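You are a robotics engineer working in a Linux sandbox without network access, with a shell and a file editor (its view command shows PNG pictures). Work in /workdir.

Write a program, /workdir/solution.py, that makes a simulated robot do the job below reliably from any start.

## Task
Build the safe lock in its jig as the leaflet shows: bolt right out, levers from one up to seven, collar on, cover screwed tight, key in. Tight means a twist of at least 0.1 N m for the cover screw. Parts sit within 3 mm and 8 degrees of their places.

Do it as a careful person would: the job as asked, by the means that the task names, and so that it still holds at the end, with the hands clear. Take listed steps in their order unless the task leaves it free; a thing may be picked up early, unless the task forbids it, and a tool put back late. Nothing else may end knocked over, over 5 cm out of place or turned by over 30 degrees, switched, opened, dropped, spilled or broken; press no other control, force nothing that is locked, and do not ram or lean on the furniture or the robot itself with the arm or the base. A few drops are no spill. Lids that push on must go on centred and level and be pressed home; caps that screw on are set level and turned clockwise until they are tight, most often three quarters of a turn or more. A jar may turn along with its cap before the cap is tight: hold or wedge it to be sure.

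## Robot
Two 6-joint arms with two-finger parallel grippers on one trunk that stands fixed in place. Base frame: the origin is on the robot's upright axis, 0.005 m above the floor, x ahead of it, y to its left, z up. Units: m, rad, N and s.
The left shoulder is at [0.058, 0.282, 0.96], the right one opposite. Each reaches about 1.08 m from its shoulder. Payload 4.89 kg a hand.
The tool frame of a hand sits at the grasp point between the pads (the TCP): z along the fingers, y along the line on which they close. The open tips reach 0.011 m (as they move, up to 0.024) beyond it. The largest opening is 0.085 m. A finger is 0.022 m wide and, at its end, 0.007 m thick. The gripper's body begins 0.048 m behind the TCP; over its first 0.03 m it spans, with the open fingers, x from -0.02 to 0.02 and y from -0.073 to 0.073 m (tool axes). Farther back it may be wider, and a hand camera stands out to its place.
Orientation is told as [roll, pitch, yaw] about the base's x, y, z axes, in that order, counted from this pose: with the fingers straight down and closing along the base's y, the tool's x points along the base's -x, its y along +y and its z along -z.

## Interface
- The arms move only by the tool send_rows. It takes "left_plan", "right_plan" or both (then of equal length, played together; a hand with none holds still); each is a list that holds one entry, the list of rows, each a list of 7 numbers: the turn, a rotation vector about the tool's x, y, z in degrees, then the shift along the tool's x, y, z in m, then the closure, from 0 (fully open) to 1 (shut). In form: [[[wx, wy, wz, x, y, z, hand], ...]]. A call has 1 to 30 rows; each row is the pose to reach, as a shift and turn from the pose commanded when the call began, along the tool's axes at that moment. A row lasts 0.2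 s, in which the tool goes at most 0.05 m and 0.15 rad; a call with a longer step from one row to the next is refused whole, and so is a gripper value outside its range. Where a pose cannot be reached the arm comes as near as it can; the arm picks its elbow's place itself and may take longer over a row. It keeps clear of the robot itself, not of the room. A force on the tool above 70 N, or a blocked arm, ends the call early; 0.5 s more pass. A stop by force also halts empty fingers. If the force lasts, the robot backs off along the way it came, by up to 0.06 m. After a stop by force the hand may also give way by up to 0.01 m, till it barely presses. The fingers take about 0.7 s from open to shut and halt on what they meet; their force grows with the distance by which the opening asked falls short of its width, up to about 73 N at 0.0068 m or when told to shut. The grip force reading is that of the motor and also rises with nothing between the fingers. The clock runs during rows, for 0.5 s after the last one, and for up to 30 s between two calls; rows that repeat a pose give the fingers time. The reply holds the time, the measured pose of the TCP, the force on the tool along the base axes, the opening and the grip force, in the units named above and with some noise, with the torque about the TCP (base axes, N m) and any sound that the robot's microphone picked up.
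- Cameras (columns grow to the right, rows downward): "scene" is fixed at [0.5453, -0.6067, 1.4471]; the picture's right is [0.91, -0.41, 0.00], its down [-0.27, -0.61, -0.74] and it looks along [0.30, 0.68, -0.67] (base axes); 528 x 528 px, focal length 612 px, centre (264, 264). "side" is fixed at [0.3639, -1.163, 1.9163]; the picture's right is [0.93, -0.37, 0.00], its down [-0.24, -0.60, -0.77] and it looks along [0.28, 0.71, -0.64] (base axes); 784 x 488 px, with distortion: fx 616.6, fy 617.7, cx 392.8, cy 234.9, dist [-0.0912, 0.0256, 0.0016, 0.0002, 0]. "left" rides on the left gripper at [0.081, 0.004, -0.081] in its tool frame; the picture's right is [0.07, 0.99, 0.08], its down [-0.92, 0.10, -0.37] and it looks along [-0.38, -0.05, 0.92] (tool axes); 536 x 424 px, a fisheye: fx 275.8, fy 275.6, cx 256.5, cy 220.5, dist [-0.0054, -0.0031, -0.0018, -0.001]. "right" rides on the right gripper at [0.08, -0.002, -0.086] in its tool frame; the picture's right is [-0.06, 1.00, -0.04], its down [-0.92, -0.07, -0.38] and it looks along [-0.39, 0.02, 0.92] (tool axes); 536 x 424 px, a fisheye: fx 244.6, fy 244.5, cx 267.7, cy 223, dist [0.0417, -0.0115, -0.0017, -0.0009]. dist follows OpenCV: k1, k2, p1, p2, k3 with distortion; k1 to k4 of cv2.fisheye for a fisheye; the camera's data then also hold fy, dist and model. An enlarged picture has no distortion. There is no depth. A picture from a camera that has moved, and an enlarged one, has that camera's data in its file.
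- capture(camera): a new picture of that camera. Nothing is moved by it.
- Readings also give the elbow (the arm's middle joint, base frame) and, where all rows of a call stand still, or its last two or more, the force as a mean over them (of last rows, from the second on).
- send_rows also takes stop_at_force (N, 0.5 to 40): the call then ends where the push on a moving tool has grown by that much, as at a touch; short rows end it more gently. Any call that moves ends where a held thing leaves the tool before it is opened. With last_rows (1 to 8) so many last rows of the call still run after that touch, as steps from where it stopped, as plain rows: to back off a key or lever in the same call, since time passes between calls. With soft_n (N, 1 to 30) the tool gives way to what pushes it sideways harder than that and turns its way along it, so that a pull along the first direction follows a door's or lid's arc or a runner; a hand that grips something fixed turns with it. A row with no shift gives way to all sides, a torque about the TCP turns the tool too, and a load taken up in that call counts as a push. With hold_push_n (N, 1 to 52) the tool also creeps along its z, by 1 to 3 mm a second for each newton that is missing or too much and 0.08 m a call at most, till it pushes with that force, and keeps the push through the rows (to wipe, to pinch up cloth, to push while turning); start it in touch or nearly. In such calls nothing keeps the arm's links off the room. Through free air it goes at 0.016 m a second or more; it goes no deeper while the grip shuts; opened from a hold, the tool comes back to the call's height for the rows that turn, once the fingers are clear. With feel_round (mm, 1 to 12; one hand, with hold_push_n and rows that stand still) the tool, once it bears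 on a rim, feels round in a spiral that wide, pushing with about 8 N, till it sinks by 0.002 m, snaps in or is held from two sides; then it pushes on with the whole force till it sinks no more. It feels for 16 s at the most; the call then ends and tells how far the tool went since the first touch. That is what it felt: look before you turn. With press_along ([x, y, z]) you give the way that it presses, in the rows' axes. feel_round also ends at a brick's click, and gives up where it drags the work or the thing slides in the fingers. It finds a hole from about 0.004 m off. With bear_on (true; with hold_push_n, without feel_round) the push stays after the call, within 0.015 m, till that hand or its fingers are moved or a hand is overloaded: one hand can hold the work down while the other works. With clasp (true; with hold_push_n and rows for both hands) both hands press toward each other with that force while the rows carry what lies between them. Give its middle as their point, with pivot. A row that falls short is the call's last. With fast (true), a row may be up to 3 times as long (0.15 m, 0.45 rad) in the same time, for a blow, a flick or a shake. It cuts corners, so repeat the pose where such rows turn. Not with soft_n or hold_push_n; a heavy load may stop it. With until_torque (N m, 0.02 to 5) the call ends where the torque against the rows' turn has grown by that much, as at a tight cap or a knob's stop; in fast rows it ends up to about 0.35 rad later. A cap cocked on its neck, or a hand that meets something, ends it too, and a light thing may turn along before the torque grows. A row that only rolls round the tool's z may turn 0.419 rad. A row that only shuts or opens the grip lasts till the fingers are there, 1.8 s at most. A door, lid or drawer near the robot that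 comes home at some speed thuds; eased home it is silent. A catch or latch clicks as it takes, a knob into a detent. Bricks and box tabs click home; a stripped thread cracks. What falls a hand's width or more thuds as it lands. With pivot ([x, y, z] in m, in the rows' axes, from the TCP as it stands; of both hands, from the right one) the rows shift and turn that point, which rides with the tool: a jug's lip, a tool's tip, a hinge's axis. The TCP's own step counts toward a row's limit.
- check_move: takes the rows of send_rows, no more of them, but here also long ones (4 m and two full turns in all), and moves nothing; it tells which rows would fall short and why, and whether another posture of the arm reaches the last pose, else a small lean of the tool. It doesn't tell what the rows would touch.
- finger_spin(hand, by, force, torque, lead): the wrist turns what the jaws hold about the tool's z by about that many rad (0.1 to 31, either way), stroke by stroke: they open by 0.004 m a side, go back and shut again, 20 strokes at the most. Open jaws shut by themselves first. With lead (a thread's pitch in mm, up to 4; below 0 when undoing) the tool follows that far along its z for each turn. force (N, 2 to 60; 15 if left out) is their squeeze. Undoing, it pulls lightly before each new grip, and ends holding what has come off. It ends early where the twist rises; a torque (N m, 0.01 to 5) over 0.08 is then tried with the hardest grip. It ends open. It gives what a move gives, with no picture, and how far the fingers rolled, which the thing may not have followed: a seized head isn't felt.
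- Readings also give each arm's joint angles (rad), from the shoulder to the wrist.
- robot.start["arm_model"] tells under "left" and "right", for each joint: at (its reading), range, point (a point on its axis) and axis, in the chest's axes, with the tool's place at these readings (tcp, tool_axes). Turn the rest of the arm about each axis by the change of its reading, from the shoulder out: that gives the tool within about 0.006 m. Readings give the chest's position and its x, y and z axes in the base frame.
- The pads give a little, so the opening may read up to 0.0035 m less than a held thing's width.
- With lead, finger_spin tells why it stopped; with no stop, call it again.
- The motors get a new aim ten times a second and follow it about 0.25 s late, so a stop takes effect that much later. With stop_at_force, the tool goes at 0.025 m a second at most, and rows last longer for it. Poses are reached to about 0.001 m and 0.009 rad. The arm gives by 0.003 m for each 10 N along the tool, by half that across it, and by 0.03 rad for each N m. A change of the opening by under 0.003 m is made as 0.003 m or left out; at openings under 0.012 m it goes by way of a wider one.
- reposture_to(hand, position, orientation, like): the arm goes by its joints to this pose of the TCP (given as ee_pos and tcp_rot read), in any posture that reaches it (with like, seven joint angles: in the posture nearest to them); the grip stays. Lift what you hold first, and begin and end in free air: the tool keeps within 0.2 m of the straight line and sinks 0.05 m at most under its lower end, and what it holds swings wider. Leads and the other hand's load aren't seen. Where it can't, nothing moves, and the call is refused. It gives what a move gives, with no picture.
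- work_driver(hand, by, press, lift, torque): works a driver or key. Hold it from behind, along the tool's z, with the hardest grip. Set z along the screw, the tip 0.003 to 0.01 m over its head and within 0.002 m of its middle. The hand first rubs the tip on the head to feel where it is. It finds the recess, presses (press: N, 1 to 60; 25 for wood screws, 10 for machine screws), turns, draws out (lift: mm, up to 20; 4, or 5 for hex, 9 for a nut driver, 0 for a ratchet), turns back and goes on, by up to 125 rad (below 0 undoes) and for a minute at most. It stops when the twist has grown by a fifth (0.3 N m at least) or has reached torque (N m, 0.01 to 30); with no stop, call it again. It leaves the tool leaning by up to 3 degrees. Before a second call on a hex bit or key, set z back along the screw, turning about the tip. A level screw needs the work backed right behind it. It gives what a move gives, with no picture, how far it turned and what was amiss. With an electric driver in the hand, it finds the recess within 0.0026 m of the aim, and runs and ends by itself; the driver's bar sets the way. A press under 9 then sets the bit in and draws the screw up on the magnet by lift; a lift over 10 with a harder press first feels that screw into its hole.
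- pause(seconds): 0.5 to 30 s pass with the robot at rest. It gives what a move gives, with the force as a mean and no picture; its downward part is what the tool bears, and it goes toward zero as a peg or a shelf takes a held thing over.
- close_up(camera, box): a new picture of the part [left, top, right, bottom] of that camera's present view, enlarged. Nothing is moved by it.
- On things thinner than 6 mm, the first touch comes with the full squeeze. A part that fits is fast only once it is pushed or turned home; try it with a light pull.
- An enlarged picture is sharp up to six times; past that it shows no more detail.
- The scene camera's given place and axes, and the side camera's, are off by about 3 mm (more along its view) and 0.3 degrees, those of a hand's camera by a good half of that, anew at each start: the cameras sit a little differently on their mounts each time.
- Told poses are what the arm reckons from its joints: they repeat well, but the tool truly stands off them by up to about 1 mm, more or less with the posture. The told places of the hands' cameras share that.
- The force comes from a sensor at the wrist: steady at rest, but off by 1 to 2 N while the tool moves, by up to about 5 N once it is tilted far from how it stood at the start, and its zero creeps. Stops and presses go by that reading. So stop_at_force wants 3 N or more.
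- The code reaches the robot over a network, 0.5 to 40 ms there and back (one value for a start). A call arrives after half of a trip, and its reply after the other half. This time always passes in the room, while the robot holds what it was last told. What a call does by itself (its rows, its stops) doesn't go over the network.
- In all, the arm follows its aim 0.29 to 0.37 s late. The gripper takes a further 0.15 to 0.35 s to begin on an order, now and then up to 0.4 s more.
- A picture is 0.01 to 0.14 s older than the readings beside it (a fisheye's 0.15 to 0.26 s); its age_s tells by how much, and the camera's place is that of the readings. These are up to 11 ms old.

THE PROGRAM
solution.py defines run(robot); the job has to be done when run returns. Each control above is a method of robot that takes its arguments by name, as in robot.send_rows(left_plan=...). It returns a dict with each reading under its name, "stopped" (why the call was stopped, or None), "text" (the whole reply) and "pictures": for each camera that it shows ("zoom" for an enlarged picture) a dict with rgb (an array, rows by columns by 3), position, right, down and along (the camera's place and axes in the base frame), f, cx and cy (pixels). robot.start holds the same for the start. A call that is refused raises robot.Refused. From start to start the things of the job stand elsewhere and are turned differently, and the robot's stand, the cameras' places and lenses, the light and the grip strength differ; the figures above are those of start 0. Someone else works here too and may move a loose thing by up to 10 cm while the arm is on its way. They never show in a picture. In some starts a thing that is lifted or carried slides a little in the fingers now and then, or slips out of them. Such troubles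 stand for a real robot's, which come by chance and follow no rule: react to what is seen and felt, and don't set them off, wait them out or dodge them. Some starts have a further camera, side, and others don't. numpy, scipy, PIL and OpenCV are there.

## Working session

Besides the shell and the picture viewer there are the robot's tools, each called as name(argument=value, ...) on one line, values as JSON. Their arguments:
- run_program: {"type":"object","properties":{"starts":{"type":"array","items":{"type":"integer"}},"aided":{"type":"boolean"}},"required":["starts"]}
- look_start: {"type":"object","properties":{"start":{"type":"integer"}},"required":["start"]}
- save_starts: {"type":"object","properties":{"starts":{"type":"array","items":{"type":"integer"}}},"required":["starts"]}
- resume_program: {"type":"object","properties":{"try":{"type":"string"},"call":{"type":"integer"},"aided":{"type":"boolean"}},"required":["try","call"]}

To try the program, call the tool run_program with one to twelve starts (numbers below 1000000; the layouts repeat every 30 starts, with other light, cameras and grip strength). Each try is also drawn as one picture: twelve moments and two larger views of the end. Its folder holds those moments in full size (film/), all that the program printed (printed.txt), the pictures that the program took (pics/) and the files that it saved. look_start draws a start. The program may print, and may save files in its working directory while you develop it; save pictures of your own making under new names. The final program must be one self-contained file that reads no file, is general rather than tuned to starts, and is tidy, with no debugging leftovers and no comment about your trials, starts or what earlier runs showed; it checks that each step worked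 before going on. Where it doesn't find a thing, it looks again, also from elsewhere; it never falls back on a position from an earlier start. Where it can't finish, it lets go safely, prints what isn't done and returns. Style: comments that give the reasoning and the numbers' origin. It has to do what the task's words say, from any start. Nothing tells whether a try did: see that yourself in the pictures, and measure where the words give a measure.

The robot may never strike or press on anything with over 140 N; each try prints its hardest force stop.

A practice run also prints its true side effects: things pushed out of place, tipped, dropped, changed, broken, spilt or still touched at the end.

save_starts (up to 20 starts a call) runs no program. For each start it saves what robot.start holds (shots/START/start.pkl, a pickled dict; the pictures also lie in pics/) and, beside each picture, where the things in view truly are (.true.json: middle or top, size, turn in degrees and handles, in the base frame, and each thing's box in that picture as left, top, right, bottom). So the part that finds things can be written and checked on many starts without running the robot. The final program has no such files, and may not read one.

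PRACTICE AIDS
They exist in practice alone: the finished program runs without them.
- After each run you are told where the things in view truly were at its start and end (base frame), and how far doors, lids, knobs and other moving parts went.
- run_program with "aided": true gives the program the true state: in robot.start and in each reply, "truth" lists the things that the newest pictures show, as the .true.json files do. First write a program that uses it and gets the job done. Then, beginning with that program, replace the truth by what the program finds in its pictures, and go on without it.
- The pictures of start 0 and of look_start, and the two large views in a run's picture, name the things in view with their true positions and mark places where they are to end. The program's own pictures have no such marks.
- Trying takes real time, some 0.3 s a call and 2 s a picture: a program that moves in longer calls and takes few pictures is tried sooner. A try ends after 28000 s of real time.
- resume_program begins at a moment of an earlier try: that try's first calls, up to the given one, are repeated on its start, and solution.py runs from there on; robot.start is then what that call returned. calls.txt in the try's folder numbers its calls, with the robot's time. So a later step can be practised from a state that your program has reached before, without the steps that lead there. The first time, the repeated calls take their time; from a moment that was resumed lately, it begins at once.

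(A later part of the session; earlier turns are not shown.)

```bash
cd /workdir && cat src/i_fitter.py
```

```text
# ---------------------------------------------------------------- taking the parts and putting them in

SQUEEZE = 4 * MM  # asked under a part's width: about 35 N
LET_GO = 3.2 * MM  # asked over a part's width: the least change of the opening that the gripper makes
TIP_GAP = 0.8 * MM  # kept between the fingertips and what lies under them
DETOUR = 15  # the cost of laying a part down and taking it anew; a millimetre of lacking room costs 3


def room_between(hand_a, hand_b, b_in_a):
    """The room between two hands (m). Their rear parts are less well known, and count as larger."""
    return min((a.distance(apply(pose, b.points)) - 0.2 * np.maximum(0, -0.02 - b.points[:, 2])).min()
               for a, b, pose in ((hand_a, hand_b, b_in_a), (hand_b, hand_a, inv(b_in_a))))


class Planner(Finder):
    """Choosing grips."""

    def crowding(self, tool, opening, part, things):
        """The cost of the hand having less than 1.5 mm of room, summed over the bench and the things."""
        hand = hand_shape(round(opening, 3))
        points = apply(tool, hand.points)
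        rooms = [points[:, 2].min() - self.top]
        for thing in things:
            if thing is not part and (thing is self.tray or norm(thing.middle() - place_of(tool)) < 0.2):
                rooms.append(min(thing.shape.distance(apply(inv(thing.pose), points)).min(),
                                 hand.distance(apply(inv(tool) @ thing.pose, thing.shape.points[::4])).min()))
        return sum(3 * max(0, 1.5 - room / MM) + 20 * np.clip(-room / MM - 0.3, 0, 1) for room in rooms)

    def crowding_at(self, part, grip):
        """The crowding of the open fingers and, where a part has fallen, also that of the closed ones."""
        tool = grip.approach(part.pose)
        stages = [(tool @ shift(z=grip.stretch), grip.opening)] + [(tool, grip.width)] * part.astray
        return max(self.crowding(*stage, part, self.others(part)) for stage in stages)

    def is_in_case(self, part):
        x, y, _ = apply(inv(self.jig.pose), part.middle()) / self.unit
        is_low = part.heights().min() < self.jig.pose[2, 3] - 3 * MM
        return abs(x) < 60 and abs(y) < 40 and is_low and not self.cover.seated

    def stop_height(self, part, seat, in_hand, width):
        """How far over its seat a part is when the fingertips are as low as they may go."""
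        floor = seat[2, 3] + (part.entry if part.kind == "screw" else 0)
        return floor + TIP_GAP - bottom_of(seat @ inv(in_hand), width)

    def best_seat(self, arm, part, in_hand, width, spare=0.01):
        """The cost of putting in a part held like this, and its seat in the case's frame (None: out of reach)."""
        options = []
        for yaw in np.arange(0, 360, 15) * DEG if part.round else [0]:
            seat = part.seat @ turn(z=yaw)
            tool = self.jig.pose @ seat @ inv(in_hand)
            if arm.reaches(tool, spare) and arm.reaches(raised(tool, part.entry + 0.02), spare):
                options.append((0.2 * abs(arm.posture(tool)[1]) * part.round, seat, tool))
        best = np.inf, None
        for cost, seat, tool in sorted(options, key=first_of):
            if cost >= best[0]:
                break
            height = max(0, self.stop_height(part, self.jig.pose @ seat, in_hand, width))
            cost += self.crowding(raised(tool, height), width + LET_GO, part, [self.jig])
            best = min(best, (cost, seat), key=first_of)
        return best

    def plan_return(self, arm, in_hand):
        """The cost of laying the driver back, held like this, and the tool's pose for it (None: out of reach).

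        It may end a little turned, and may be let go with the handle raised or not quite on its flat side.
        """
        driver = self.driver
        home = driver.pose if driver.home is None else driver.home
        middle = shift(*driver.middle(home))
        ways = itertools.product((0, 0.22, -0.22), (0, -0.08, -0.16, -0.3), np.arange(0, 360, 6) * DEG)
        best = np.inf, None
        for cost, yaw, dip, roll in sorted((8 * abs(a) + 12 * abs(b) + 5 * abs(np.sin(c)), a, b, c)
                                           for a, b, c in ways):
            tool = middle @ turn(z=yaw) @ inv(middle) @ home @ turn(y=dip) @ turn(z=roll) @ inv(in_hand)
            if cost < best[0] and tool[2, 2] < -0.5 and arm.reaches(tool) and arm.reaches(raised(tool, 0.06)):
                best = min(best, (cost + self.crowding(tool, 0.037, driver, self.others(driver)), tool), key=first_of)
        return best

    def plan_stroke(self, arm, in_hand, screw):
        """The tool's pose with the driver's tip 4 mm over a screw, and how far it can swing (0: out of reach).

        A stroke is 10 degrees over a half or a quarter turn, so that the cross finds the recess again at its start.
        """
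        spot = apply(screw.pose, (0, 0, SCREW * self.unit + 4 * MM))
        ahead = spot - arm.shoulder
        held = turn(z=np.arctan2(ahead[1], ahead[0]) - yaw_of(inv(in_hand) @ DOWN)) @ inv(in_hand)
        for yaw, angle in np.array([(95, 190), (65, 100), (50, 100)]) * DEG:
            hover = shift(*spot) @ turn(z=yaw) @ held
            if all(arm.reaches(pose, 0.005) for pose in arm.arc(hover, spot, angle)):
                return hover, angle
        return None, 0.0

    def takeovers(self, arm, part):
        """The grips with which an arm could take a part from the other hand and put it in, the best first."""
        grips = [grip for grip in grips_for(part) if not (grip.roll or grip.twist or grip.offset or grip.probe)]
        options = [(grip.cost + min(DETOUR, self.best_seat(arm, part, inv(grip.tool), grip.width)[0]), grip)
                   for grip in grips]
        return sorted(options, key=first_of)

    def plan_handover(self, giver, held, width, takeovers):
        """The cost, the other hand's grip and the part's pose for passing on a part (held: the tool in its frame).

        The hands meet in a V, each from its own side, low over the bench in front of the jig. The V stays
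        under 156 degrees, as a hand that points straight sideways puts two of its wrist's axes in line.
        """
        hand = hand_shape(round(width + 8 * MM, 3))
        spot = shift(apply(self.jig.pose, (0, -0.16, 0))[0], 0, self.top + 0.13)
        for cost, grip in takeovers:
            a, b = held[:3, 2], grip.tool[:3, 2]
            if np.cos(156 * DEG) < a @ b < np.cos(80 * DEG):
                pose = spot @ inv(shift(*grip.point) @ axes_of((b - a) * giver.shoulder[1], -a - b))
                if (giver.reaches(pose @ held, 0.04) and self.other(giver).reaches(pose @ grip.tool, 0.04)
                        and room_between(hand, hand_shape(grip.opening), inv(held) @ grip.tool) > 1.2 * MM):
                    return cost, grip, pose
        return np.inf, None, None

    def choose_grip(self, part, tried):
        """The arm and the grip that have reach and room both where the part lies and where it goes."""
        if part.kind == "collar" and part.pose[2, 2] < 0:  # its two faces are alike
            part.pose = part.pose @ shift(z=COLLAR * self.unit) @ turn(x=np.pi)
        if part.kind == "driver":  # any side of it will do as the upper one
            axis = part.pose[:3, 2]
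            part.pose = shift(*place_of(part.pose)) @ axes_of(np.cross(axis, (0, 0, 1)), axis)
        nearer = self.right if apply(inv(self.jig.pose), part.middle())[0] > 0 else self.left
        grips = grips_for(part) + (pinches_for(part) if part.astray else [])
        if self.is_in_case(part):  # there the fingers would jam it, if they had to move it
            grips = [grip for grip in grips if not (grip.offset or grip.twist)]
        across = 8 if part.kind == "driver" else 2  # the cost of reaching over to the other arm's side
        options = [(grip.cost + across * (arm is not nearer) + (arm is not self.arm), arm, grip)
                   for arm in (self.left, self.right) for grip in grips]
        takeovers = functools.cache(self.takeovers)
        best = np.inf, None, None
        for cost, arm, grip in sorted(options, key=first_of):
            if cost >= best[0]:
                break
            tool = grip.approach(part.pose)
            if tool[2, 2] > -0.55 or not (self.in_range(arm, tool) and arm.reaches(raised(tool, 0.06))):
                continue
            for distance, angle in (apart(other, tool) for other in tried):
                cost += 3 * (distance < 1.5 * MM and angle < 0.05) + 2 * (distance < 8 * MM and angle < 0.6)
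            cost += self.crowding_at(part, grip)
            if cost >= best[0]:
                continue
            if part.kind == "driver":
                unfit = grip.pinch or not all(self.plan_stroke(arm, inv(grip.tool), screw)[1] for screw in self.screws)
                cost += DETOUR * unfit + min(2 * DETOUR, self.plan_return(arm, inv(grip.tool))[0])
            elif grip.pinch:
                onward = self.plan_handover(arm, grip.tool, grip.width, takeovers(self.other(arm), part))[0]
                cost += min(DETOUR + 5, onward)
            else:
                cost += min(DETOUR, self.best_seat(arm, part, inv(grip.tool), grip.width)[0])
            if cost < best[0]:
                best = cost, arm, grip
        if best[1] is None:
            raise Trouble(f"the {part.name} is out of reach")
        dbg('grip', part.name, best[1].side, 'cost %.1f' % best[0], {k: np.round(v * (1e3 if k == 'point' else 1), 3) for k, v in vars(best[2]).items() if k not in ('tool', 'axes') and np.any(v)})
        return best[1:]


class Fitter(Planner):
    """Taking the parts and putting them into the case."""

    def persist(self, part, step, is_done, tries):
        """Repeat a step with a part in hand, finding and taking the part anew whenever it gets away."""
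        tried = []
        for _ in range(tries):
            if is_done():
                break
            try:
                if part.in_hand is not None:
                    step(part)
                elif part.known:
                    self.pick(part, tried)
                else:
                    self.find_lost(part)
                    part.seated = self.lies_in(part, self.jig.pose @ part.seat)
            except Slipped:
                dbg('NOTE slipped', part.name)
                self.arm.load.known = False
                self.unload(self.arm)
        return is_done()

    def fit(self, part):
        if not self.persist(part, self.lay_back if part is self.driver else self.put_in, lambda: part.seated, 30):
            raise Trouble(f"the {part.name} would not go in its place")

    # -- taking

    def look_closely(self, part):
        """Measure a part anew from just above it: it may have been moved meanwhile. True if it is there."""
        view = self.arm.look(part.surround(0.012))
        if part.astray and view.misses(part.shape, part.pose):
            return True  # it has just been seen from three sides
        tilt = {"lever": 3, "key": 1.5}.get(part.kind, 0.3)
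        pose, support = best_fit(part.shape, [part.pose], view, spread_of(2, 0.3, tilt, 3), hiders=self.hiders(part))
        part.known = support > SEEN and (part.astray or self.bears_its_mark(part, view, pose))
        if part.known:
            part.pose = pose
        return part.known

    def pick(self, part, tried):
        """Try once to take a part. A hand holds it afterwards only by a grip that it can work with."""
        arm, grip = self.choose_grip(part, tried)
        self.use(arm)
        planned = grip.approach(part.pose)
        if part.astray and (part.flat or (part.slender and tilt_of(part.pose) > 45 * DEG)):
            misses = sum(apart(tool, planned)[0] < 0.05 for tool in tried)
            if self.crowding_at(part, grip) + 2.5 * misses > (4.5 if self.is_in_case(part) else DETOUR):
                tried.clear()
                self.make_room(part)
                return
        up = (part.pose @ grip.axes)[:3, 2]
        lift = ((apply(part.pose, part.shape.points) @ up).max()
                - (apply(planned, hand_shape(grip.opening).points) @ up).min() + 0.008)
        arm.opening = grip.opening
        self.travel(shift(*lift * up) @ raised(planned, 0.012))
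        tried.append(planned)
        if not self.look_closely(part) or np.any(np.greater(apart(planned, grip.approach(part.pose)), (3 * MM, 0.08))):
            return
        tool = grip.approach(part.pose)
        part.astray |= len(tried) > 2  # from now on any grip will do
        arm.move(shift(*lift * up) @ tool, step=0.01)
        if grip.probe:
            # As the fingers stretch, the arm gives by about a millimetre under a few newtons; it rises by the rest.
            if arm.touch_down(shift(*-grip.probe * up) @ tool) and grip.stretch > MM:
                arm.move(shift(*(grip.stretch - MM) * up) @ arm.aim)
        elif arm.feel(tool, step=2.5 * MM):
            dbg('touched at', (arm.pose - tool)[2, 3] / MM, arm.force)
            arm.move(raised(arm.aim, 0.7 * MM))
        if place_of(arm.pose - tool) @ up > 4.2 * MM - grip.probe / 2 or not self.close_on(arm, part, grip):
            dbg('NOTE no hold', (arm.pose - tool)[2, 3] / MM)
            arm.move(shift(*lift * up) @ tool, step=0.01)
            return
        low = arm.aim
        arm.move(raised(low, 0.026), step=0.008)
        if not self.look_at_load(part):
            arm.touch_down(low)
            self.let_go(arm)
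            part.known = False
            return
        if grip.pinch and part.kind == "driver":
            self.lay_back(part)
        elif grip.pinch and not self.hand_over(part):
            self.set_down(part)

    def make_room(self, part):
        """Get a small part out of a tight corner. If that is in the case, the case is emptied first."""
        if not self.is_in_case(part):
            room = min(0, self.room_around(part, part.pose)) - MM
            steps = [step for length in (0.012, 0.022, 0.032) for step in circle(0, 0, 2 * length)[::2]
                     if all(self.room_around(part, shift(*share * step) @ part.pose) > room for share in (0.3, 0.6, 1))]
            halo = np.array([point for point in part.surround(0.018) if point[2] > part.middle()[2]])

            def drawback(step):
                """What is near it there; and it should not get far from the free strip in front of the case."""
                near = [shape.distance(apply(inv(place) @ shift(*step), halo)) < 0 for shape, place in self.scene(part)]
                return np.sum(near) + 200 * abs(apply(inv(self.jig.pose) @ shift(*step), part.middle())[1] + 0.1)

            self.drag(part, min(steps, default=(0, 0), key=drawback))
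        elif self.bolt.seated:
            self.take_pile_out()
        else:  # lengthwise from between the post and the bosses, then across to the middle
            x, y = (6 * MM, 0) - apply(inv(self.jig.pose), part.middle())[:2]
            self.drag(part, x * self.jig.pose[:2, 0], self.jig.pose[:2, :2] @ (x, y))
        part.known = False
< truncated lines 268-276 >
...w in yaw_of(self.jig.pose) + np.arange(0, 360, 90) * DEG for pitch in (0, 15, -15, 30, -30)]
        options = [(press.cost + self.crowding(press.tool, 0, part, self.others(part)), press.tool) for press in presses
                   if all(arm.reaches(way @ press.tool) for way in (shift(), shift(z=0.05), shift(*steps[-1])))]
        if not options:
            raise Trouble(f"the {part.name} is out of reach")
        tool = min(options, key=first_of)[1]
        arm.opening = 0.0
        self.travel(raised(tool, 0.035), rest=0)
        arm.touch_down(raised(tool, -0.015))
        dbg('NOTE drag', '%.1f' % min(options, key=first_of)[0], (arm.pose - tool)[2, 3] / MM, np.array(steps) / MM)
        if arm.pose[2, 3] < tool[2, 3] + 0.008:
            pressed = raised(arm.aim, -1.5 * MM)
            arm.move(pressed, *(shift(*step) @ pressed for step in steps),
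                     step=2 * MM, hold_push_n=7.0, stop_at_force=20.0)
            part.pose = shift(*steps[-1]) @ part.pose
        arm.move(raised(arm.aim, 0.04), step=0.008)

    def take_out(self, part):
        """Lay a part on the bench, unless it turns out to be in its seat."""
        def is_done():
            return part.in_hand is None and (part.seated or part.heights().min() < self.top + 0.008)

        if not self.persist(part, self.set_down, is_done, 12):
            raise Trouble(f"the {part.name} would not come out again")

    def take_pile_out(self):
        """Lift the bolt out by its head, like a tray with the levers on it."""
        bolt = self.bolt
        dbg('NOTE pile out')
        if self.pile is None:
            self.pile = [lever for lever in self.levers if lever.seated]
            bolt.shape = bolt.shape.loaded_with([(lever.shape, inv(bolt.pose) @ lever.pose) for lever in self.pile])
        for lever in self.pile:
            lever.known = lever.seated = False
        bolt.astray = bolt.seated = False
        self.take_out(bolt)
        self.look_closely(bolt)

    def put_pile_back(self):
        """Levers that catch on the post are taken off. Once the top one is in its place, so are those under it."""
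        bolt = self.bolt
        if not self.persist(bolt, self.put_in, lambda: bolt.in_hand is None and self.is_in_case(bolt), 8):
            raise Trouble("the bolt would not go in again")
        pile, self.pile, bolt.shape = self.pile, None, bolt_shape(self.scale)
        for part in (bolt, *pile):
            part.pose, part.known, part.seated = self.jig.pose @ part.seat, True, True
        for lever in reversed(pile):
            self.overlook(lever.middle(), 0.07)
            if self.check_seat(lever, self.look_at_case() @ lever.seat):
                break
            self.take_out(lever)
        for lever in pile:
            self.fit(lever)

    def close_on(self, arm, part, grip):
        """Shut the fingers on a part. If the width tells that they missed it, open them again."""
        # A thin edge at the very tips of the pads springs out of a hard grip.
        firmness = {"bolt": 2, "cover": 2, "driver": 3, "lever": 0.65 if grip.probe else 1}.get(part.kind, 1)
        arm.grip(max(0.0, grip.width - firmness * SQUEEZE))
        dbg('gripped', part.name, 'width %.1f of %.1f' % (arm.width / MM, grip.width / MM), arm.reply[arm.side + '_grip_force'], arm.force)
        if arm.is_empty() or not -4 * MM < arm.width - grip.width < 2 * MM:
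            arm.grip(grip.opening)
            return False
        # The pads centre the part and turn it in line with them; along them it stays where it was.
        miss = place_of(inv(grip.approach(part.pose)) @ arm.pose)
        part.in_hand, part.width = shift(-miss[0], 0, -miss[2]) @ inv(grip.tool), grip.width
        arm.load, part.seated = part, False
        if part.home is None:
            part.home = part.pose
        return True

    def look_at_load(self, part, doubtful=False):
        """Measure how a part sits in the fingers. False if it is not seen there.

        One picture hardly tells a small slide along the fingers from one across them. So the former is
        only believed when it is plain to see, or when the part has just missed its seat.
        """
        arm = self.arm
        part.pose = arm.pose @ part.in_hand
        view = arm.look(part.surround(0.016))
        if view.misses(part.shape, part.pose):
            return True  # it sits as it was gripped
        options = dict(hiders=self.hiders(part), axes=arm.pose)
        pads = arm.pose @ shift(z=tip_depth(part.width) - 4 * MM)
        firm = np.array([1.5 * MM, 0.5 * MM, 0.2 * MM, 0.01, 0.02, 0.02])
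        loose = firm * (1.5, 1, 6, 3, 5, 2)

        def slid(*ranges):
            """The best fit from shifts along the tool's x and z (mm) and turns about its x and y (degrees)."""
            guesses = [pads @ shift(x * MM, 0, z * MM) @ turn(roll * DEG, swivel * DEG) @ inv(pads) @ part.pose
                       for x, z, roll, swivel in sorted(itertools.product(*ranges), key=norm)]
            rough, _ = best_fit(part.shape, guesses, view, loose, 0.8, **options)
            return refine(part.shape, rough, view, loose, **options)

        pose, support = best_fit(part.shape, [part.pose], view, loose if doubtful else firm, **options)
        other = slid([0], (2, 4, 6), [0], [0])
        if other[1] > support + 0.05 and (doubtful or place_of(other[0] - pose) @ arm.pose[:3, 2] > 1.5 * MM):
            pose, support = other
        if support < SEEN + 0.12:
            other = slid((0, 4, -4), (0, 3, 6), range(-10, 11, 5), range(-25, 26, 5))
            if other[1] > max(support, SEEN) + 0.08:  # the best of many guesses has some support by chance
                pose, support = other
        dbg('in hand', part.name, place_of(inv(arm.pose) @ pose - part.in_hand) / MM, rotvec_of(inv(arm.pose) @ pose @ inv(part.in_hand)) / DEG, 'w %.1f' % (arm.width / MM))
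        if support > SEEN:
            part.pose, part.in_hand = pose, inv(arm.pose) @ pose
        return support > SEEN

    def unload(self, arm):
        part, arm.load = arm.load, None
        if part:
            part.pose, part.in_hand = arm.pose @ part.in_hand, None

    def let_go(self, arm):
        opening = np.clip(arm.load.width + LET_GO, 0.0125, WIDEST)
        self.unload(arm)
        arm.grip(opening)

    def hand_over(self, part):
        """Pass a part to the other hand, which takes it the right way up. False if it stays where it is."""
        giver, taker = self.arm, self.other(self.arm)
        _, grip, meeting = self.plan_handover(giver, inv(part.in_hand), part.width, self.takeovers(taker, part))
        if grip is None:
            return False
        dbg('NOTE handover', part.name, grip.point / MM, grip.pitch / DEG, grip.yaw / DEG)
        self.travel(meeting @ inv(part.in_hand))
        if not self.look_at_load(part):
            return False
        taker.opening = grip.opening
        clear = tip_depth(grip.opening) - apply(inv(grip.tool), part.shape.points)[:, 2].min() + 0.012
        self.travel(part.pose @ grip.tool @ shift(z=-clear - 0.08), taker, rest=0)
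        taker.move(part.pose @ grip.tool @ shift(z=-clear), step=0.02, rest=2)
        pose, support = best_fit(part.shape, [part.pose], taker.look(part.surround(0.012)), spread_of(1.2, 1.2, 2, 2),
                                 hiders=[(hand_shape(giver.width), giver.pose)])
        if support > SEEN:
            part.pose = pose
        taken = not taker.feel(part.pose @ grip.tool, step=2.5 * MM) and self.close_on(taker, part, grip)
        idle = giver if taken else taker
        idle.load = None
        idle.grip(np.clip(idle.width + 6 * MM * taken, 0.0125, WIDEST))
        idle.move(idle.aim @ shift(z=-0.08), step=0.012)
        self.arm = idle
        self.use(self.other(idle))
        return taken

    def set_down(self, part):
        """Lay a held part on the free bench in front of the jig, turned as nearly as can be as it is to go in."""
        arm = self.arm
        # The hand leans by up to 45 degrees to level it. From there it tips over by itself, face up if it can.
        pose = DOWN @ part.in_hand
        face = pose[:3, 2] * (1 if tilt_of(pose) < 122 * DEG else -1)
        angle = 0 if part.slender else min(np.arccos(np.clip(face[2], -1, 1)), 45 * DEG)
        pose = turn(*angle * direction(np.cross(face, (0, 0, 1)))) @ shift(*-part.middle(pose)) @ pose
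        pose = raised(pose, self.top - min(part.heights(pose).min(), bottom_of(pose @ inv(part.in_hand), part.width)))
        taken = np.concatenate([apply(t.pose, t.shape.points[::5]) for t in self.others(part)])[:, :2]
        options = []
        for x, y, yaw in itertools.product(np.arange(-0.2, 0.21, 0.04), (-0.16, -0.2), np.arange(0, 360, 20) * DEG):
            spot = apply(self.jig.pose, (x, y, 0))[:2]
            laid = shift(*spot) @ turn(z=yaw) @ pose
            if arm.reaches(laid @ inv(part.in_hand), 0.03):
                lack = max(0, 0.09 - norm(taken - spot, axis=1).min())
                options.append((100 * lack + abs(x) + abs(wrap(yaw_of(laid) - yaw_of(self.jig.pose))), laid))
        if not options:
            raise Trouble(f"there is no place to lay the {part.name} down")
        dbg('NOTE set down', part.name)
        self.lay_at(min(options, key=first_of)[1] @ inv(part.in_hand))
        part.known = False

    def lay_at(self, tool):
        self.travel(raised(tool, 0.03), rest=0)
        self.arm.touch_down(raised(tool, -0.004))
        self.let_go(self.arm)
        self.arm.move(raised(self.arm.aim, 0.03) @ shift(z=-0.015), step=0.008, rest=2)

    def lay_back(self, driver):
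        """Lay the driver where it was taken from, and look whether it has stayed there."""
        tool = self.plan_return(self.arm, driver.in_hand)[1]
        if tool is None:
            self.set_down(driver)
        else:
            self.lay_at(tool)
            driver.seated = self.look_closely(driver) and self.lies_in(driver, driver.home)

    # -- putting in

    def look_at_case(self):
        """The case as the arm reckons it in this posture, which is up to a millimetre off any other."""
        view = self.arm.look(self.jig.surround(0.0))
        pose, support = best_fit(self.jig.shape, [self.jig.pose], view, spread_of(1, 0.5, 0.15, 0.2),
                                 hiders=self.hiders(self.jig))
        return pose if support > SEEN else self.jig.pose

    def put_in(self, part):
        """Bring a held part over its seat, lower it and let it go. Where it will not go in, lay it down."""
        arm = self.arm
        if self.pile is not None and part is not self.bolt:
            self.set_down(part)
            self.put_pile_back()
            return
        for count, aside in enumerate(((0, 0), (0, 0), (1, 0), (-1, 0), (0, 1), (0, -1))):
            cost, place = self.best_seat(arm, part, part.in_hand, part.width, spare=0.002)
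            if cost > 2 * DETOUR:
                break
            hover = part.entry + 4 * MM
            self.travel(raised(self.jig.pose @ place, hover) @ inv(part.in_hand))
            if not self.look_at_load(part, doubtful=count > 0):
                break
            seat = self.look_at_case() @ place
            tool = seat @ shift(*np.multiply(aside, MM)) @ inv(part.in_hand)
            arm.align(raised(tool, hover), apply(part.in_hand, part.fits))
            dbg('aligned', (apply(inv(seat) @ arm.pose @ part.in_hand, part.fits) - part.fits)[:, :2].ravel() / MM)
            lowest = max(-3 * MM, self.stop_height(part, seat, part.in_hand, part.width))
            arm.touch_down(raised(tool, lowest))
            height = (arm.pose - tool)[2, 3]
            dbg('lowered to %.1f of %.1f' % (height / MM, lowest / MM), arm.force)
            if height < max(3 * MM, lowest + 2 * MM, part.proud + part.entry / 3):  # well in: it slides home by itself
                self.let_go(arm)
                arm.move(raised(arm.aim, hover - height + 0.012), step=0.008, rest=1)
                self.check_seat(part, seat)
                return
            dbg('NOTE missed seat', part.name, height / MM)
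            arm.move(raised(tool, hover), step=0.008)
        self.set_down(part)

    def check_seat(self, part, seat):
        """Look whether a part lies in its seat."""
        part.pose = raised(seat, part.proud)
        view = self.arm.look(part.surround(0.012))
        part.pose, support = best_fit(part.shape, [part.pose], view, spread_of(1, 1, 1, 2), hiders=self.hiders(part))
        part.known = part.seated = (support > SEEN and self.bears_its_mark(part, view, part.pose)
                                    and self.lies_in(part, seat))
        dbg('SEATED?' if part.seated else 'NOTE unseated', part.name, place_of(inv(seat) @ part.pose) / MM, rotvec_of(inv(seat) @ part.pose) / DEG)
        return part.seated

    def shoot_bolt(self):
        """Look whether the bolt is still right out. If it is not, draw it out by its head."""
        bolt = self.bolt
        bolt.astray = False
        for _ in range(4):
            view = self.overlook(apply(bolt.pose, bolt.fits[1]), 0.06)
            seat = self.look_at_case() @ bolt.seat
            guesses = [seat @ shift(-depth * MM) for depth in range(0, 15, 2)]
            bolt.pose, support = best_fit(bolt.shape, guesses, view, spread_of(1, 0.3, 0.3, 1),
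                                          hiders=self.hiders(bolt))
            lack = -(inv(seat) @ bolt.pose)[0, 3]
            dbg('bolt lacks %.1f' % (lack / MM))
            bolt.seated = support > SEEN and lack < 1.8 * MM
            if bolt.seated:
                return
            if support > SEEN:
                dbg('NOTE shoot bolt')
                arm, grip = self.choose_grip(bolt, [])
                self.use(arm)
                tool = grip.approach(bolt.pose)
                arm.opening = grip.opening
                self.travel(raised(tool, 0.03))
                if not arm.feel(tool, step=2.5 * MM):
                    arm.grip(grip.width - SQUEEZE)
                    arm.feel(shift(*(lack + 0.5 * MM) * seat[:3, 0]) @ tool, force=12.0)
                    arm.grip(grip.opening)
                arm.move(raised(arm.aim, 0.03), step=0.01)
        raise Trouble("the bolt would not come right out")

    def lies_in(self, part, seat):
        """True if a part is within the 3 mm and 8 degrees asked for, less a margin for the measuring."""
        if part is self.driver:  # it may be 5 cm and 30 degrees off
            return part.home is not None and (norm(part.middle() - part.middle(part.home)) < 0.03
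                                              and tilt_of(inv(part.home) @ part.pose) < 22 * DEG)
        off = inv(raised(seat, part.proud)) @ part.pose
        misses = apply(off, part.fits) - part.fits
        angle = tilt_of(off) if part.round else norm(rotvec_of(off))
        return (norm(misses[:, :2], axis=1).max() < 2.3 * MM and abs(misses[:, 2]).max() < 2.6 * MM + part.proud / 4
                and angle < (12 if part.proud else 6) * DEG)
```

```bash
cd /workdir && cat src/e_arm.py src/k_screws.py src/m_run.py
```

```text
# ---------------------------------------------------------------- the arms

DOWN = np.diag([-1.0, 1.0, -1.0, 1.0])  # the tool's axes at roll = pitch = yaw = 0
WIDEST = 0.085
WRIST_ROOM = 0.097  # the wrist's housings reach 0.08 m under the forearm's end


def tip_depth(opening):
    """How far the fingertips lie beyond the TCP: they swing on 57 mm links, from 11 to 24 mm."""
    return np.sqrt(0.057 ** 2 - (opening / 2 - 0.0065) ** 2) - 0.0331


def bottom_of(tool, opening):
    """The height of the hand's lowest point."""
    return apply(tool, hand_shape(round(opening, 3)).points)[:, 2].min()


def tool_pose(place, yaw=0.0, lean=(0.0, 0.0)):
    """Fingers down, turned by yaw, then leant about the base's x and y."""
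    return shift(*place) @ turn(*lean) @ turn(z=yaw) @ DOWN


def lean_of(pose):
    axis = np.array([pose[1, 2], -pose[0, 2]])
    return axis * np.arccos(np.clip(-pose[2, 2], -1, 1)) / max(norm(axis), 1e-9)


class Arm:
    """One arm with its gripper and camera. Poses are those of the TCP in the base frame."""

    def __init__(self, robot, side):
        self.robot = robot
        self.side = side
        self.mount_error = np.eye(4)
        self.read(robot.start)
        self.aim = self.pose
        self.opening = self.width
        self.load = None  # the thing in the fingers
        self.case = None  # the case's pose as this arm reckons it
        self.floor = 0.0  # the height of the bench, once it is known
        self.lens = robot.start["pictures"][side]
        self.mount = inv(self.pose) @ View(self.lens).told

        model = robot.start["arm_model"][side]
        joints, pitch_axis = np.array(model["point"]), np.array(model["axis"][1])
        self.shoulder = joints[0] + robot.start["chest position"]
        self.span = sum(norm(np.cross(joints[b] - joints[a], pitch_axis)) for a, b in ((1, 3), (3, 4)))
        self.sideways = (joints[6] - joints[0]) @ pitch_axis
        self.wrist_link = norm(np.cross(joints[6] - joints[5], model["axis"][6]))
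        self.hand_length = abs((model["tcp"] - joints[5]) @ model["axis"][6])
        self.roll_limit = model["range"][6][1]

    def read(self, reply):
        self.reply = reply
        self.pose = shift(*reply[self.side + "_ee_pos"])
        self.pose[:3, :3] = Rotation.from_euler("xyz", reply[self.side + "_tcp_rot"]).as_matrix()
        self.pose = self.pose @ DOWN
        self.width = reply[self.side + "_gripper_width"]
        self.force = np.array(reply.get(self.side + "_mean force", reply[self.side + "_contact_force"]))
        self.torque = np.array(reply[self.side + "_torque"])

    def posture(self, pose):
        """For a pose: the reach left over (m), the last joint's roll, the arm's heading and the forearm's height."""
        wrist = place_of(pose) - self.hand_length * pose[:3, 2] - self.shoulder
        heading = np.arctan2(wrist[1], wrist[0]) - np.arcsin(np.clip(self.sideways / norm(wrist[:2]), -1, 1))
        pitch_axis = np.array([-np.sin(heading), np.cos(heading), 0])
        link = np.cross(pose[:3, 2], pitch_axis)
        link /= norm(link)
        forearm = wrist - self.wrist_link * link
        roll = np.arctan2(-pose[:3, 1] @ link, -pose[:3, 0] @ link)
        return self.span - norm(np.cross(forearm, pitch_axis)), roll, heading, (self.shoulder + forearm)[2]

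    def reaches(self, pose, spare=0.008):
        """True if the elbow stays a little bent, the last joint off its stop and the wrist off the bench."""
        left, roll, _, height = self.posture(pose)
        return left > spare and abs(roll) < self.roll_limit - 5 * spare and height > self.floor + WRIST_ROOM

    def unwound_yaw(self, pose):
        """The pose's yaw, counted as the last joint has to go, which cannot pass its stop."""
        _, roll, heading, _ = self.posture(pose)
        yaw = yaw_of(turn(*-lean_of(pose)) @ pose @ DOWN)
        return roll + heading + wrap(yaw - roll - heading)

    def line(self, start, end, step=0.04, angle=0.135):
        """Poses on the straight way, no farther apart than a row may go."""
        a, b = (np.r_[place_of(p), self.unwound_yaw(p), lean_of(p)] for p in (start, end))
        swing = abs(b[3] - a[3]) + norm(b[4:] - a[4:])
        count = max(1, int(np.ceil(max(norm(b[:3] - a[:3]) / step, swing / angle))))
        return [tool_pose(v[:3], v[3], v[4:]) for v in np.linspace(a, b, count + 1)[1:]]

    def follow(self, poses, rest=0, **options):
        """Send poses as rows, the last one `rest` more times. Returns why it stopped early, or None."""
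        poses = list(poses) + [poses[-1]] * rest
        closure = float(np.clip(1 - self.opening / WIDEST, 0, 1))
        start = self.aim
        for first in range(0, len(poses), 30):
            batch = poses[first:first + 30]
            steps = [inv(self.aim) @ pose for pose in batch]
            rows = [[*(rotvec_of(s) / DEG).tolist(), *place_of(s).tolist(), closure] for s in steps]
            self.read(self.robot.send_rows(**{self.side + "_plan": [rows]}, **options))
            stopped = self.reply["stopped"]
            if stopped:
                self.resume_from(self.aim, batch)
            else:
                self.aim = batch[-1]
            if self.load and ("left the tool" in (stopped or "") or self.is_empty()):
                raise Slipped
            if stopped:
                return stopped
        self.trim_aim(*apart(start, self.aim))
        return None

    def is_empty(self):
        """Empty fingers come within a millimetre of the opening asked."""
        return self.width < self.opening + 1.5 * MM

    def resume_from(self, start, poses):
        """After a stop the robot's aim lies on the rows' way, as far along as the tool got, or at the tool."""
        if "measured one" in self.reply["stopped"]:
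            self.aim = self.pose
            return
        way = [start] + [p for a, b in zip((start, *poses), poses) for p in self.line(a, b, 0.1 * MM, 0.005)]
        self.aim = min(way, key=lambda p: norm(((p - self.pose) * (0.1, 0.1, 0.1, 1))))
        self.trim_aim(0, 0)

    def trim_aim(self, travelled, turned):
        """Rows count from the robot's aim, which it does not tell, so it is tracked here.

        The tool lands up to half a millimetre off its aim, at random, and ignores very small
        steps. So the tracked aim only leans toward the measured pose, and only after real moves.
        """
        distance, angle = apart(self.aim, self.pose)
        if norm(self.force) > 6 or norm(self.torque) > 0.4:
            return  # the arm is giving way to a load
        if distance > 3 * MM or angle > 0.025:
            self.aim = self.pose
            return
        error = inv(self.aim) @ self.pose
        self.aim = self.aim @ nudge(np.r_[0.3 * (travelled > 0.035) * place_of(error),
                                          0.25 * (turned > 0.03) * rotvec_of(error)])

    def move(self, *poses, step=0.04, rest=0, **options):
        path = [p for start, end in zip((self.aim, *poses), poses) for p in self.line(start, end, step)]
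        return self.follow(path, rest, **options)

    def arc(self, start, spot, angle, sink=0.0):
        """Rows from a pose, clockwise about the vertical through a spot, sinking on the way."""
        return [shift(*spot) @ shift(z=-sink * t) @ turn(z=-angle * t) @ shift(*-spot) @ start
                for t in np.linspace(0, 1, int(abs(angle) / 0.135) + 2)]

    def align(self, pose, points, tolerance=0.45 * MM):
        """Go to a nearby pose so exactly that the given points of the tool frame are within tolerance."""
        wanted = apply(pose, points)
        for sign in (1, -1, 1.5, -1.5):
            miss = apply(self.pose, points) - wanted
            if norm(miss[:, :2], axis=1).max() < tolerance and abs(miss[:, 2]).max() < 2 * MM:
                return
            self.trim_aim(np.inf, 0)
            # A small detour makes the arm take up a correction that it would otherwise ignore.
            self.move(raised(pose, 2 * MM) @ nudge(sign * np.array([MM, MM, 0, 0, 0, 0.025])), pose, step=0.01, rest=1)

    def feel(self, pose, force=4.0, step=1.2 * MM):
        """Go slowly, and stop at a touch: short rows keep the push small until the stop takes effect."""
        return self.move(pose, step=step, stop_at_force=force)

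    def touch_down(self, pose):
        """Feel down toward a pose, and end bearing lightly on what is met. True if something was."""
        free = self.force[2]
        if not self.feel(pose):
            return False
        for _ in range(4):  # the stop has backed the hand off by a millimetre or two
            self.move(raised(self.aim, -0.9 * MM), rest=2)
            dbg('    touch z %.2f F %.1f' % (self.pose[2, 3] / MM, self.force[2] - free))
            if self.force[2] - free > 2.0:
                break
        return True

    def grip(self, opening):
        self.opening = opening
        return self.follow([self.aim], rest=2)

    def camera_at(self, pose):
        view = View(self.lens)
        view.pose = pose @ self.mount @ self.mount_error
        return view

    def look(self, points=None):
        """A picture from the hand; enlarged on the given points, if any."""
        if points is None:
            picture = self.robot.capture(camera=self.side)["pictures"][self.side]
        else:
            camera = self.camera_at(self.pose)
            pixels = np.clip(camera.pixels(points), 30, camera.size - 30)
            middle = (pixels.min(axis=0) + pixels.max(axis=0)) / 2
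            half = np.maximum(pixels.max(axis=0) - middle, 28)  # a smaller box shows no more detail
            box = [int(v) for v in (*(middle - half), *(middle + half))]
            picture = self.robot.close_up(camera=self.side, box=box)["pictures"]["zoom"]
        return View(picture, self.mount_error, [(hand_shape(self.width, 1.0), self.pose)])




# ---------------------------------------------------------------- the cover screws

PITCH = 1.0 * MM
TIGHT = 0.3  # N m. 0.1 is asked for; the rest covers the noise of the wrist's sensor and its drift with the posture


class Builder(Fitter):
    """Screwing the cover down with the driver.

    Taken off the bench, the driver points about 30 degrees off the fingers. So the hand leans toward the
    robot, which also extends its reach, and works by swinging about the upright driver.
    """

    def read_twist(self):
        """The torque against turning the driver clockwise."""
        arm = self.arm
        return (arm.torque + np.cross(place_of(arm.pose) - place_of(arm.pose @ self.driver.in_hand), arm.force))[2]

    def ease(self, spot):
        """Turn back into the play of the recess. Under load the tip sticks in it."""
        self.arm.follow(self.arm.arc(self.arm.aim, spot, -0.05), rest=3)
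        dbg('stroke eased %.2f' % self.read_twist())

    def wring(self, spot):
        """Turn a screw on in small steps until it is hard to turn. Returns the twist last read."""
        arm = self.arm
        twist = idle = self.read_twist()
        for _ in range(8):
            rows = arm.arc(arm.aim, spot, 0.09, 0.7 * MM * (arm.force[2] < 8))
            if twist - idle > 1.3 * TIGHT or not arm.reaches(rows[-1]) or arm.follow(rows, rest=3):
                break
            twist = self.read_twist()
            dbg('stroke wring %.2f' % twist, arm.force, 'w %.1f' % (arm.width / MM), 'yaw %.0f' % (arm.unwound_yaw(arm.pose) / DEG))
        self.ease(spot)
        return twist

    def turn_down(self, screw, angle):
        """From just over a screw: set the driver on, turn it by an angle or until it is tight, and lift it off."""
        arm, tip, spot = self.arm, self.driver.in_hand, place_of(screw.pose)
        hover, twist = arm.aim, None
        arm.touch_down(raised(hover, -0.017))
        dbg('stroke in', (place_of(arm.pose @ tip) - spot) / MM, arm.force, '%.0f' % (angle / DEG), 'held', (apply(tip, (0, 0, 76 * self.unit)) - (0, 0, 13 * MM)) / MM)
        # 2 mm more make the push 6 N, and let the tip drop as it finds the recess.
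        rows = arm.arc(raised(arm.aim, -2 * MM), spot, angle, PITCH * angle / (2 * np.pi))
        if arm.follow(rows, until_torque=1.1 * TIGHT):
            self.ease(spot)
            # The tip sits 3 mm deep in the head. So once it is below the top of a head that is home,
            # the screw is within 3 mm of its seat. Any higher, it cannot be tight.
            if (arm.pose @ tip)[2, 3] < spot[2] + SCREW * self.unit - screw.proud:
                twist = self.wring(spot)
        dbg('stroke end', (place_of(arm.pose @ tip) - spot) / MM, arm.force, 'T%.2f' % arm.torque[2], 'yaw %.0f' % (arm.unwound_yaw(arm.pose) / DEG))
        arm.move(raised(arm.aim, (hover - arm.aim)[2, 3]), step=0.004, rest=1 if twist is None else 3)
        if twist is not None:
            screw.tight = twist - self.read_twist() > TIGHT
            dbg('stroke free %.2f' % self.read_twist(), arm.force, _tr(self))

    def stroke(self, screw, driver):
        """Set the driver on a screw, turn, and swing back. It creeps in the pads, so it is measured each time."""
        arm = self.arm
        hover, angle = self.plan_stroke(arm, driver.in_hand, screw)
        if angle and apart(arm.aim, hover)[0] > 0.01:
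            self.travel(hover)
            screw.pose = raised(self.look_at_case() @ screw.seat, screw.proud)
        seen = self.look_at_load(driver, doubtful=True)
        hover, angle = self.plan_stroke(arm, driver.in_hand, screw)
        spot = place_of(screw.pose)
        held = apply(driver.in_hand, (0, 0, 76 * self.unit)) - (0, 0, 13 * MM)  # from the middle of the pads
        if not (seen and angle and norm(held) < 8 * MM):
            dbg('NOTE retake', held / MM, angle)
            self.lay_back(driver)  # to take it anew
            return
        if apart(arm.aim, hover)[1] > 0.15:
            self.travel(hover)
        arm.align(hover, [place_of(driver.in_hand)], 0.6 * MM)
        turned = 0.0
        for _ in range(3):  # the sensor's drift may end a turn early
            self.turn_down(screw, angle - turned)
            turned = arm.unwound_yaw(hover) - arm.unwound_yaw(arm.aim)
            if screw.tight:
                return
            if turned > angle - 5 * DEG:
                break
        arm.follow(arm.arc(arm.aim, spot, -turned))

    def tighten(self, screw):
        if not self.persist(self.driver, functools.partial(self.stroke, screw), lambda: screw.tight, 70):
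            raise Trouble(f"{screw.name} would not come tight")

    # -- the whole job

    def build(self):
        self.survey()
        for part in (self.bolt, *self.levers, self.collar):
            self.fit(part)
        self.shoot_bolt()
        for part in (self.cover, *self.screws):
            self.fit(part)
        self.find([self.driver], apply(self.jig.pose, (0.37, -0.02, 0)), 0.17)
        for screw in self.screws:
            self.tighten(screw)
        self.fit(self.driver)
        self.fit(self.key)

    def withdraw(self):
        """Lay down whatever is still held, and take both hands clear."""
        for arm in sorted((self.left, self.right), key=lambda arm: arm is not self.arm):
            self.arm = arm
            with contextlib.suppress(Trouble, Slipped, self.robot.Refused):
                if arm.load:
                    (self.lay_back if arm.load is self.driver else self.set_down)(arm.load)
            with contextlib.suppress(Trouble, self.robot.Refused):
                if arm.load:
                    self.let_go(arm)
                self.park(arm)

    def undone(self):
        if not self.parts:
            return ["the lock is not begun"]
        return ([f"{part.name} is not in place" for part in self.parts if not part.seated]
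                + [f"{screw.name} is not tight" for screw in self.screws if not screw.tight]
                + ["the screwdriver is not back"] * (self.driver.home is not None and not self.driver.seated))


def run(robot):
    job = Builder(robot)
    try:
        job.build()
    except (Trouble, robot.Refused) as trouble:
        print(f"Stopped: {trouble}.")
    job.withdraw()
    print("Not done: " + "; ".join(job.undone()) + "." if job.undone() else "The lock is built.")
```

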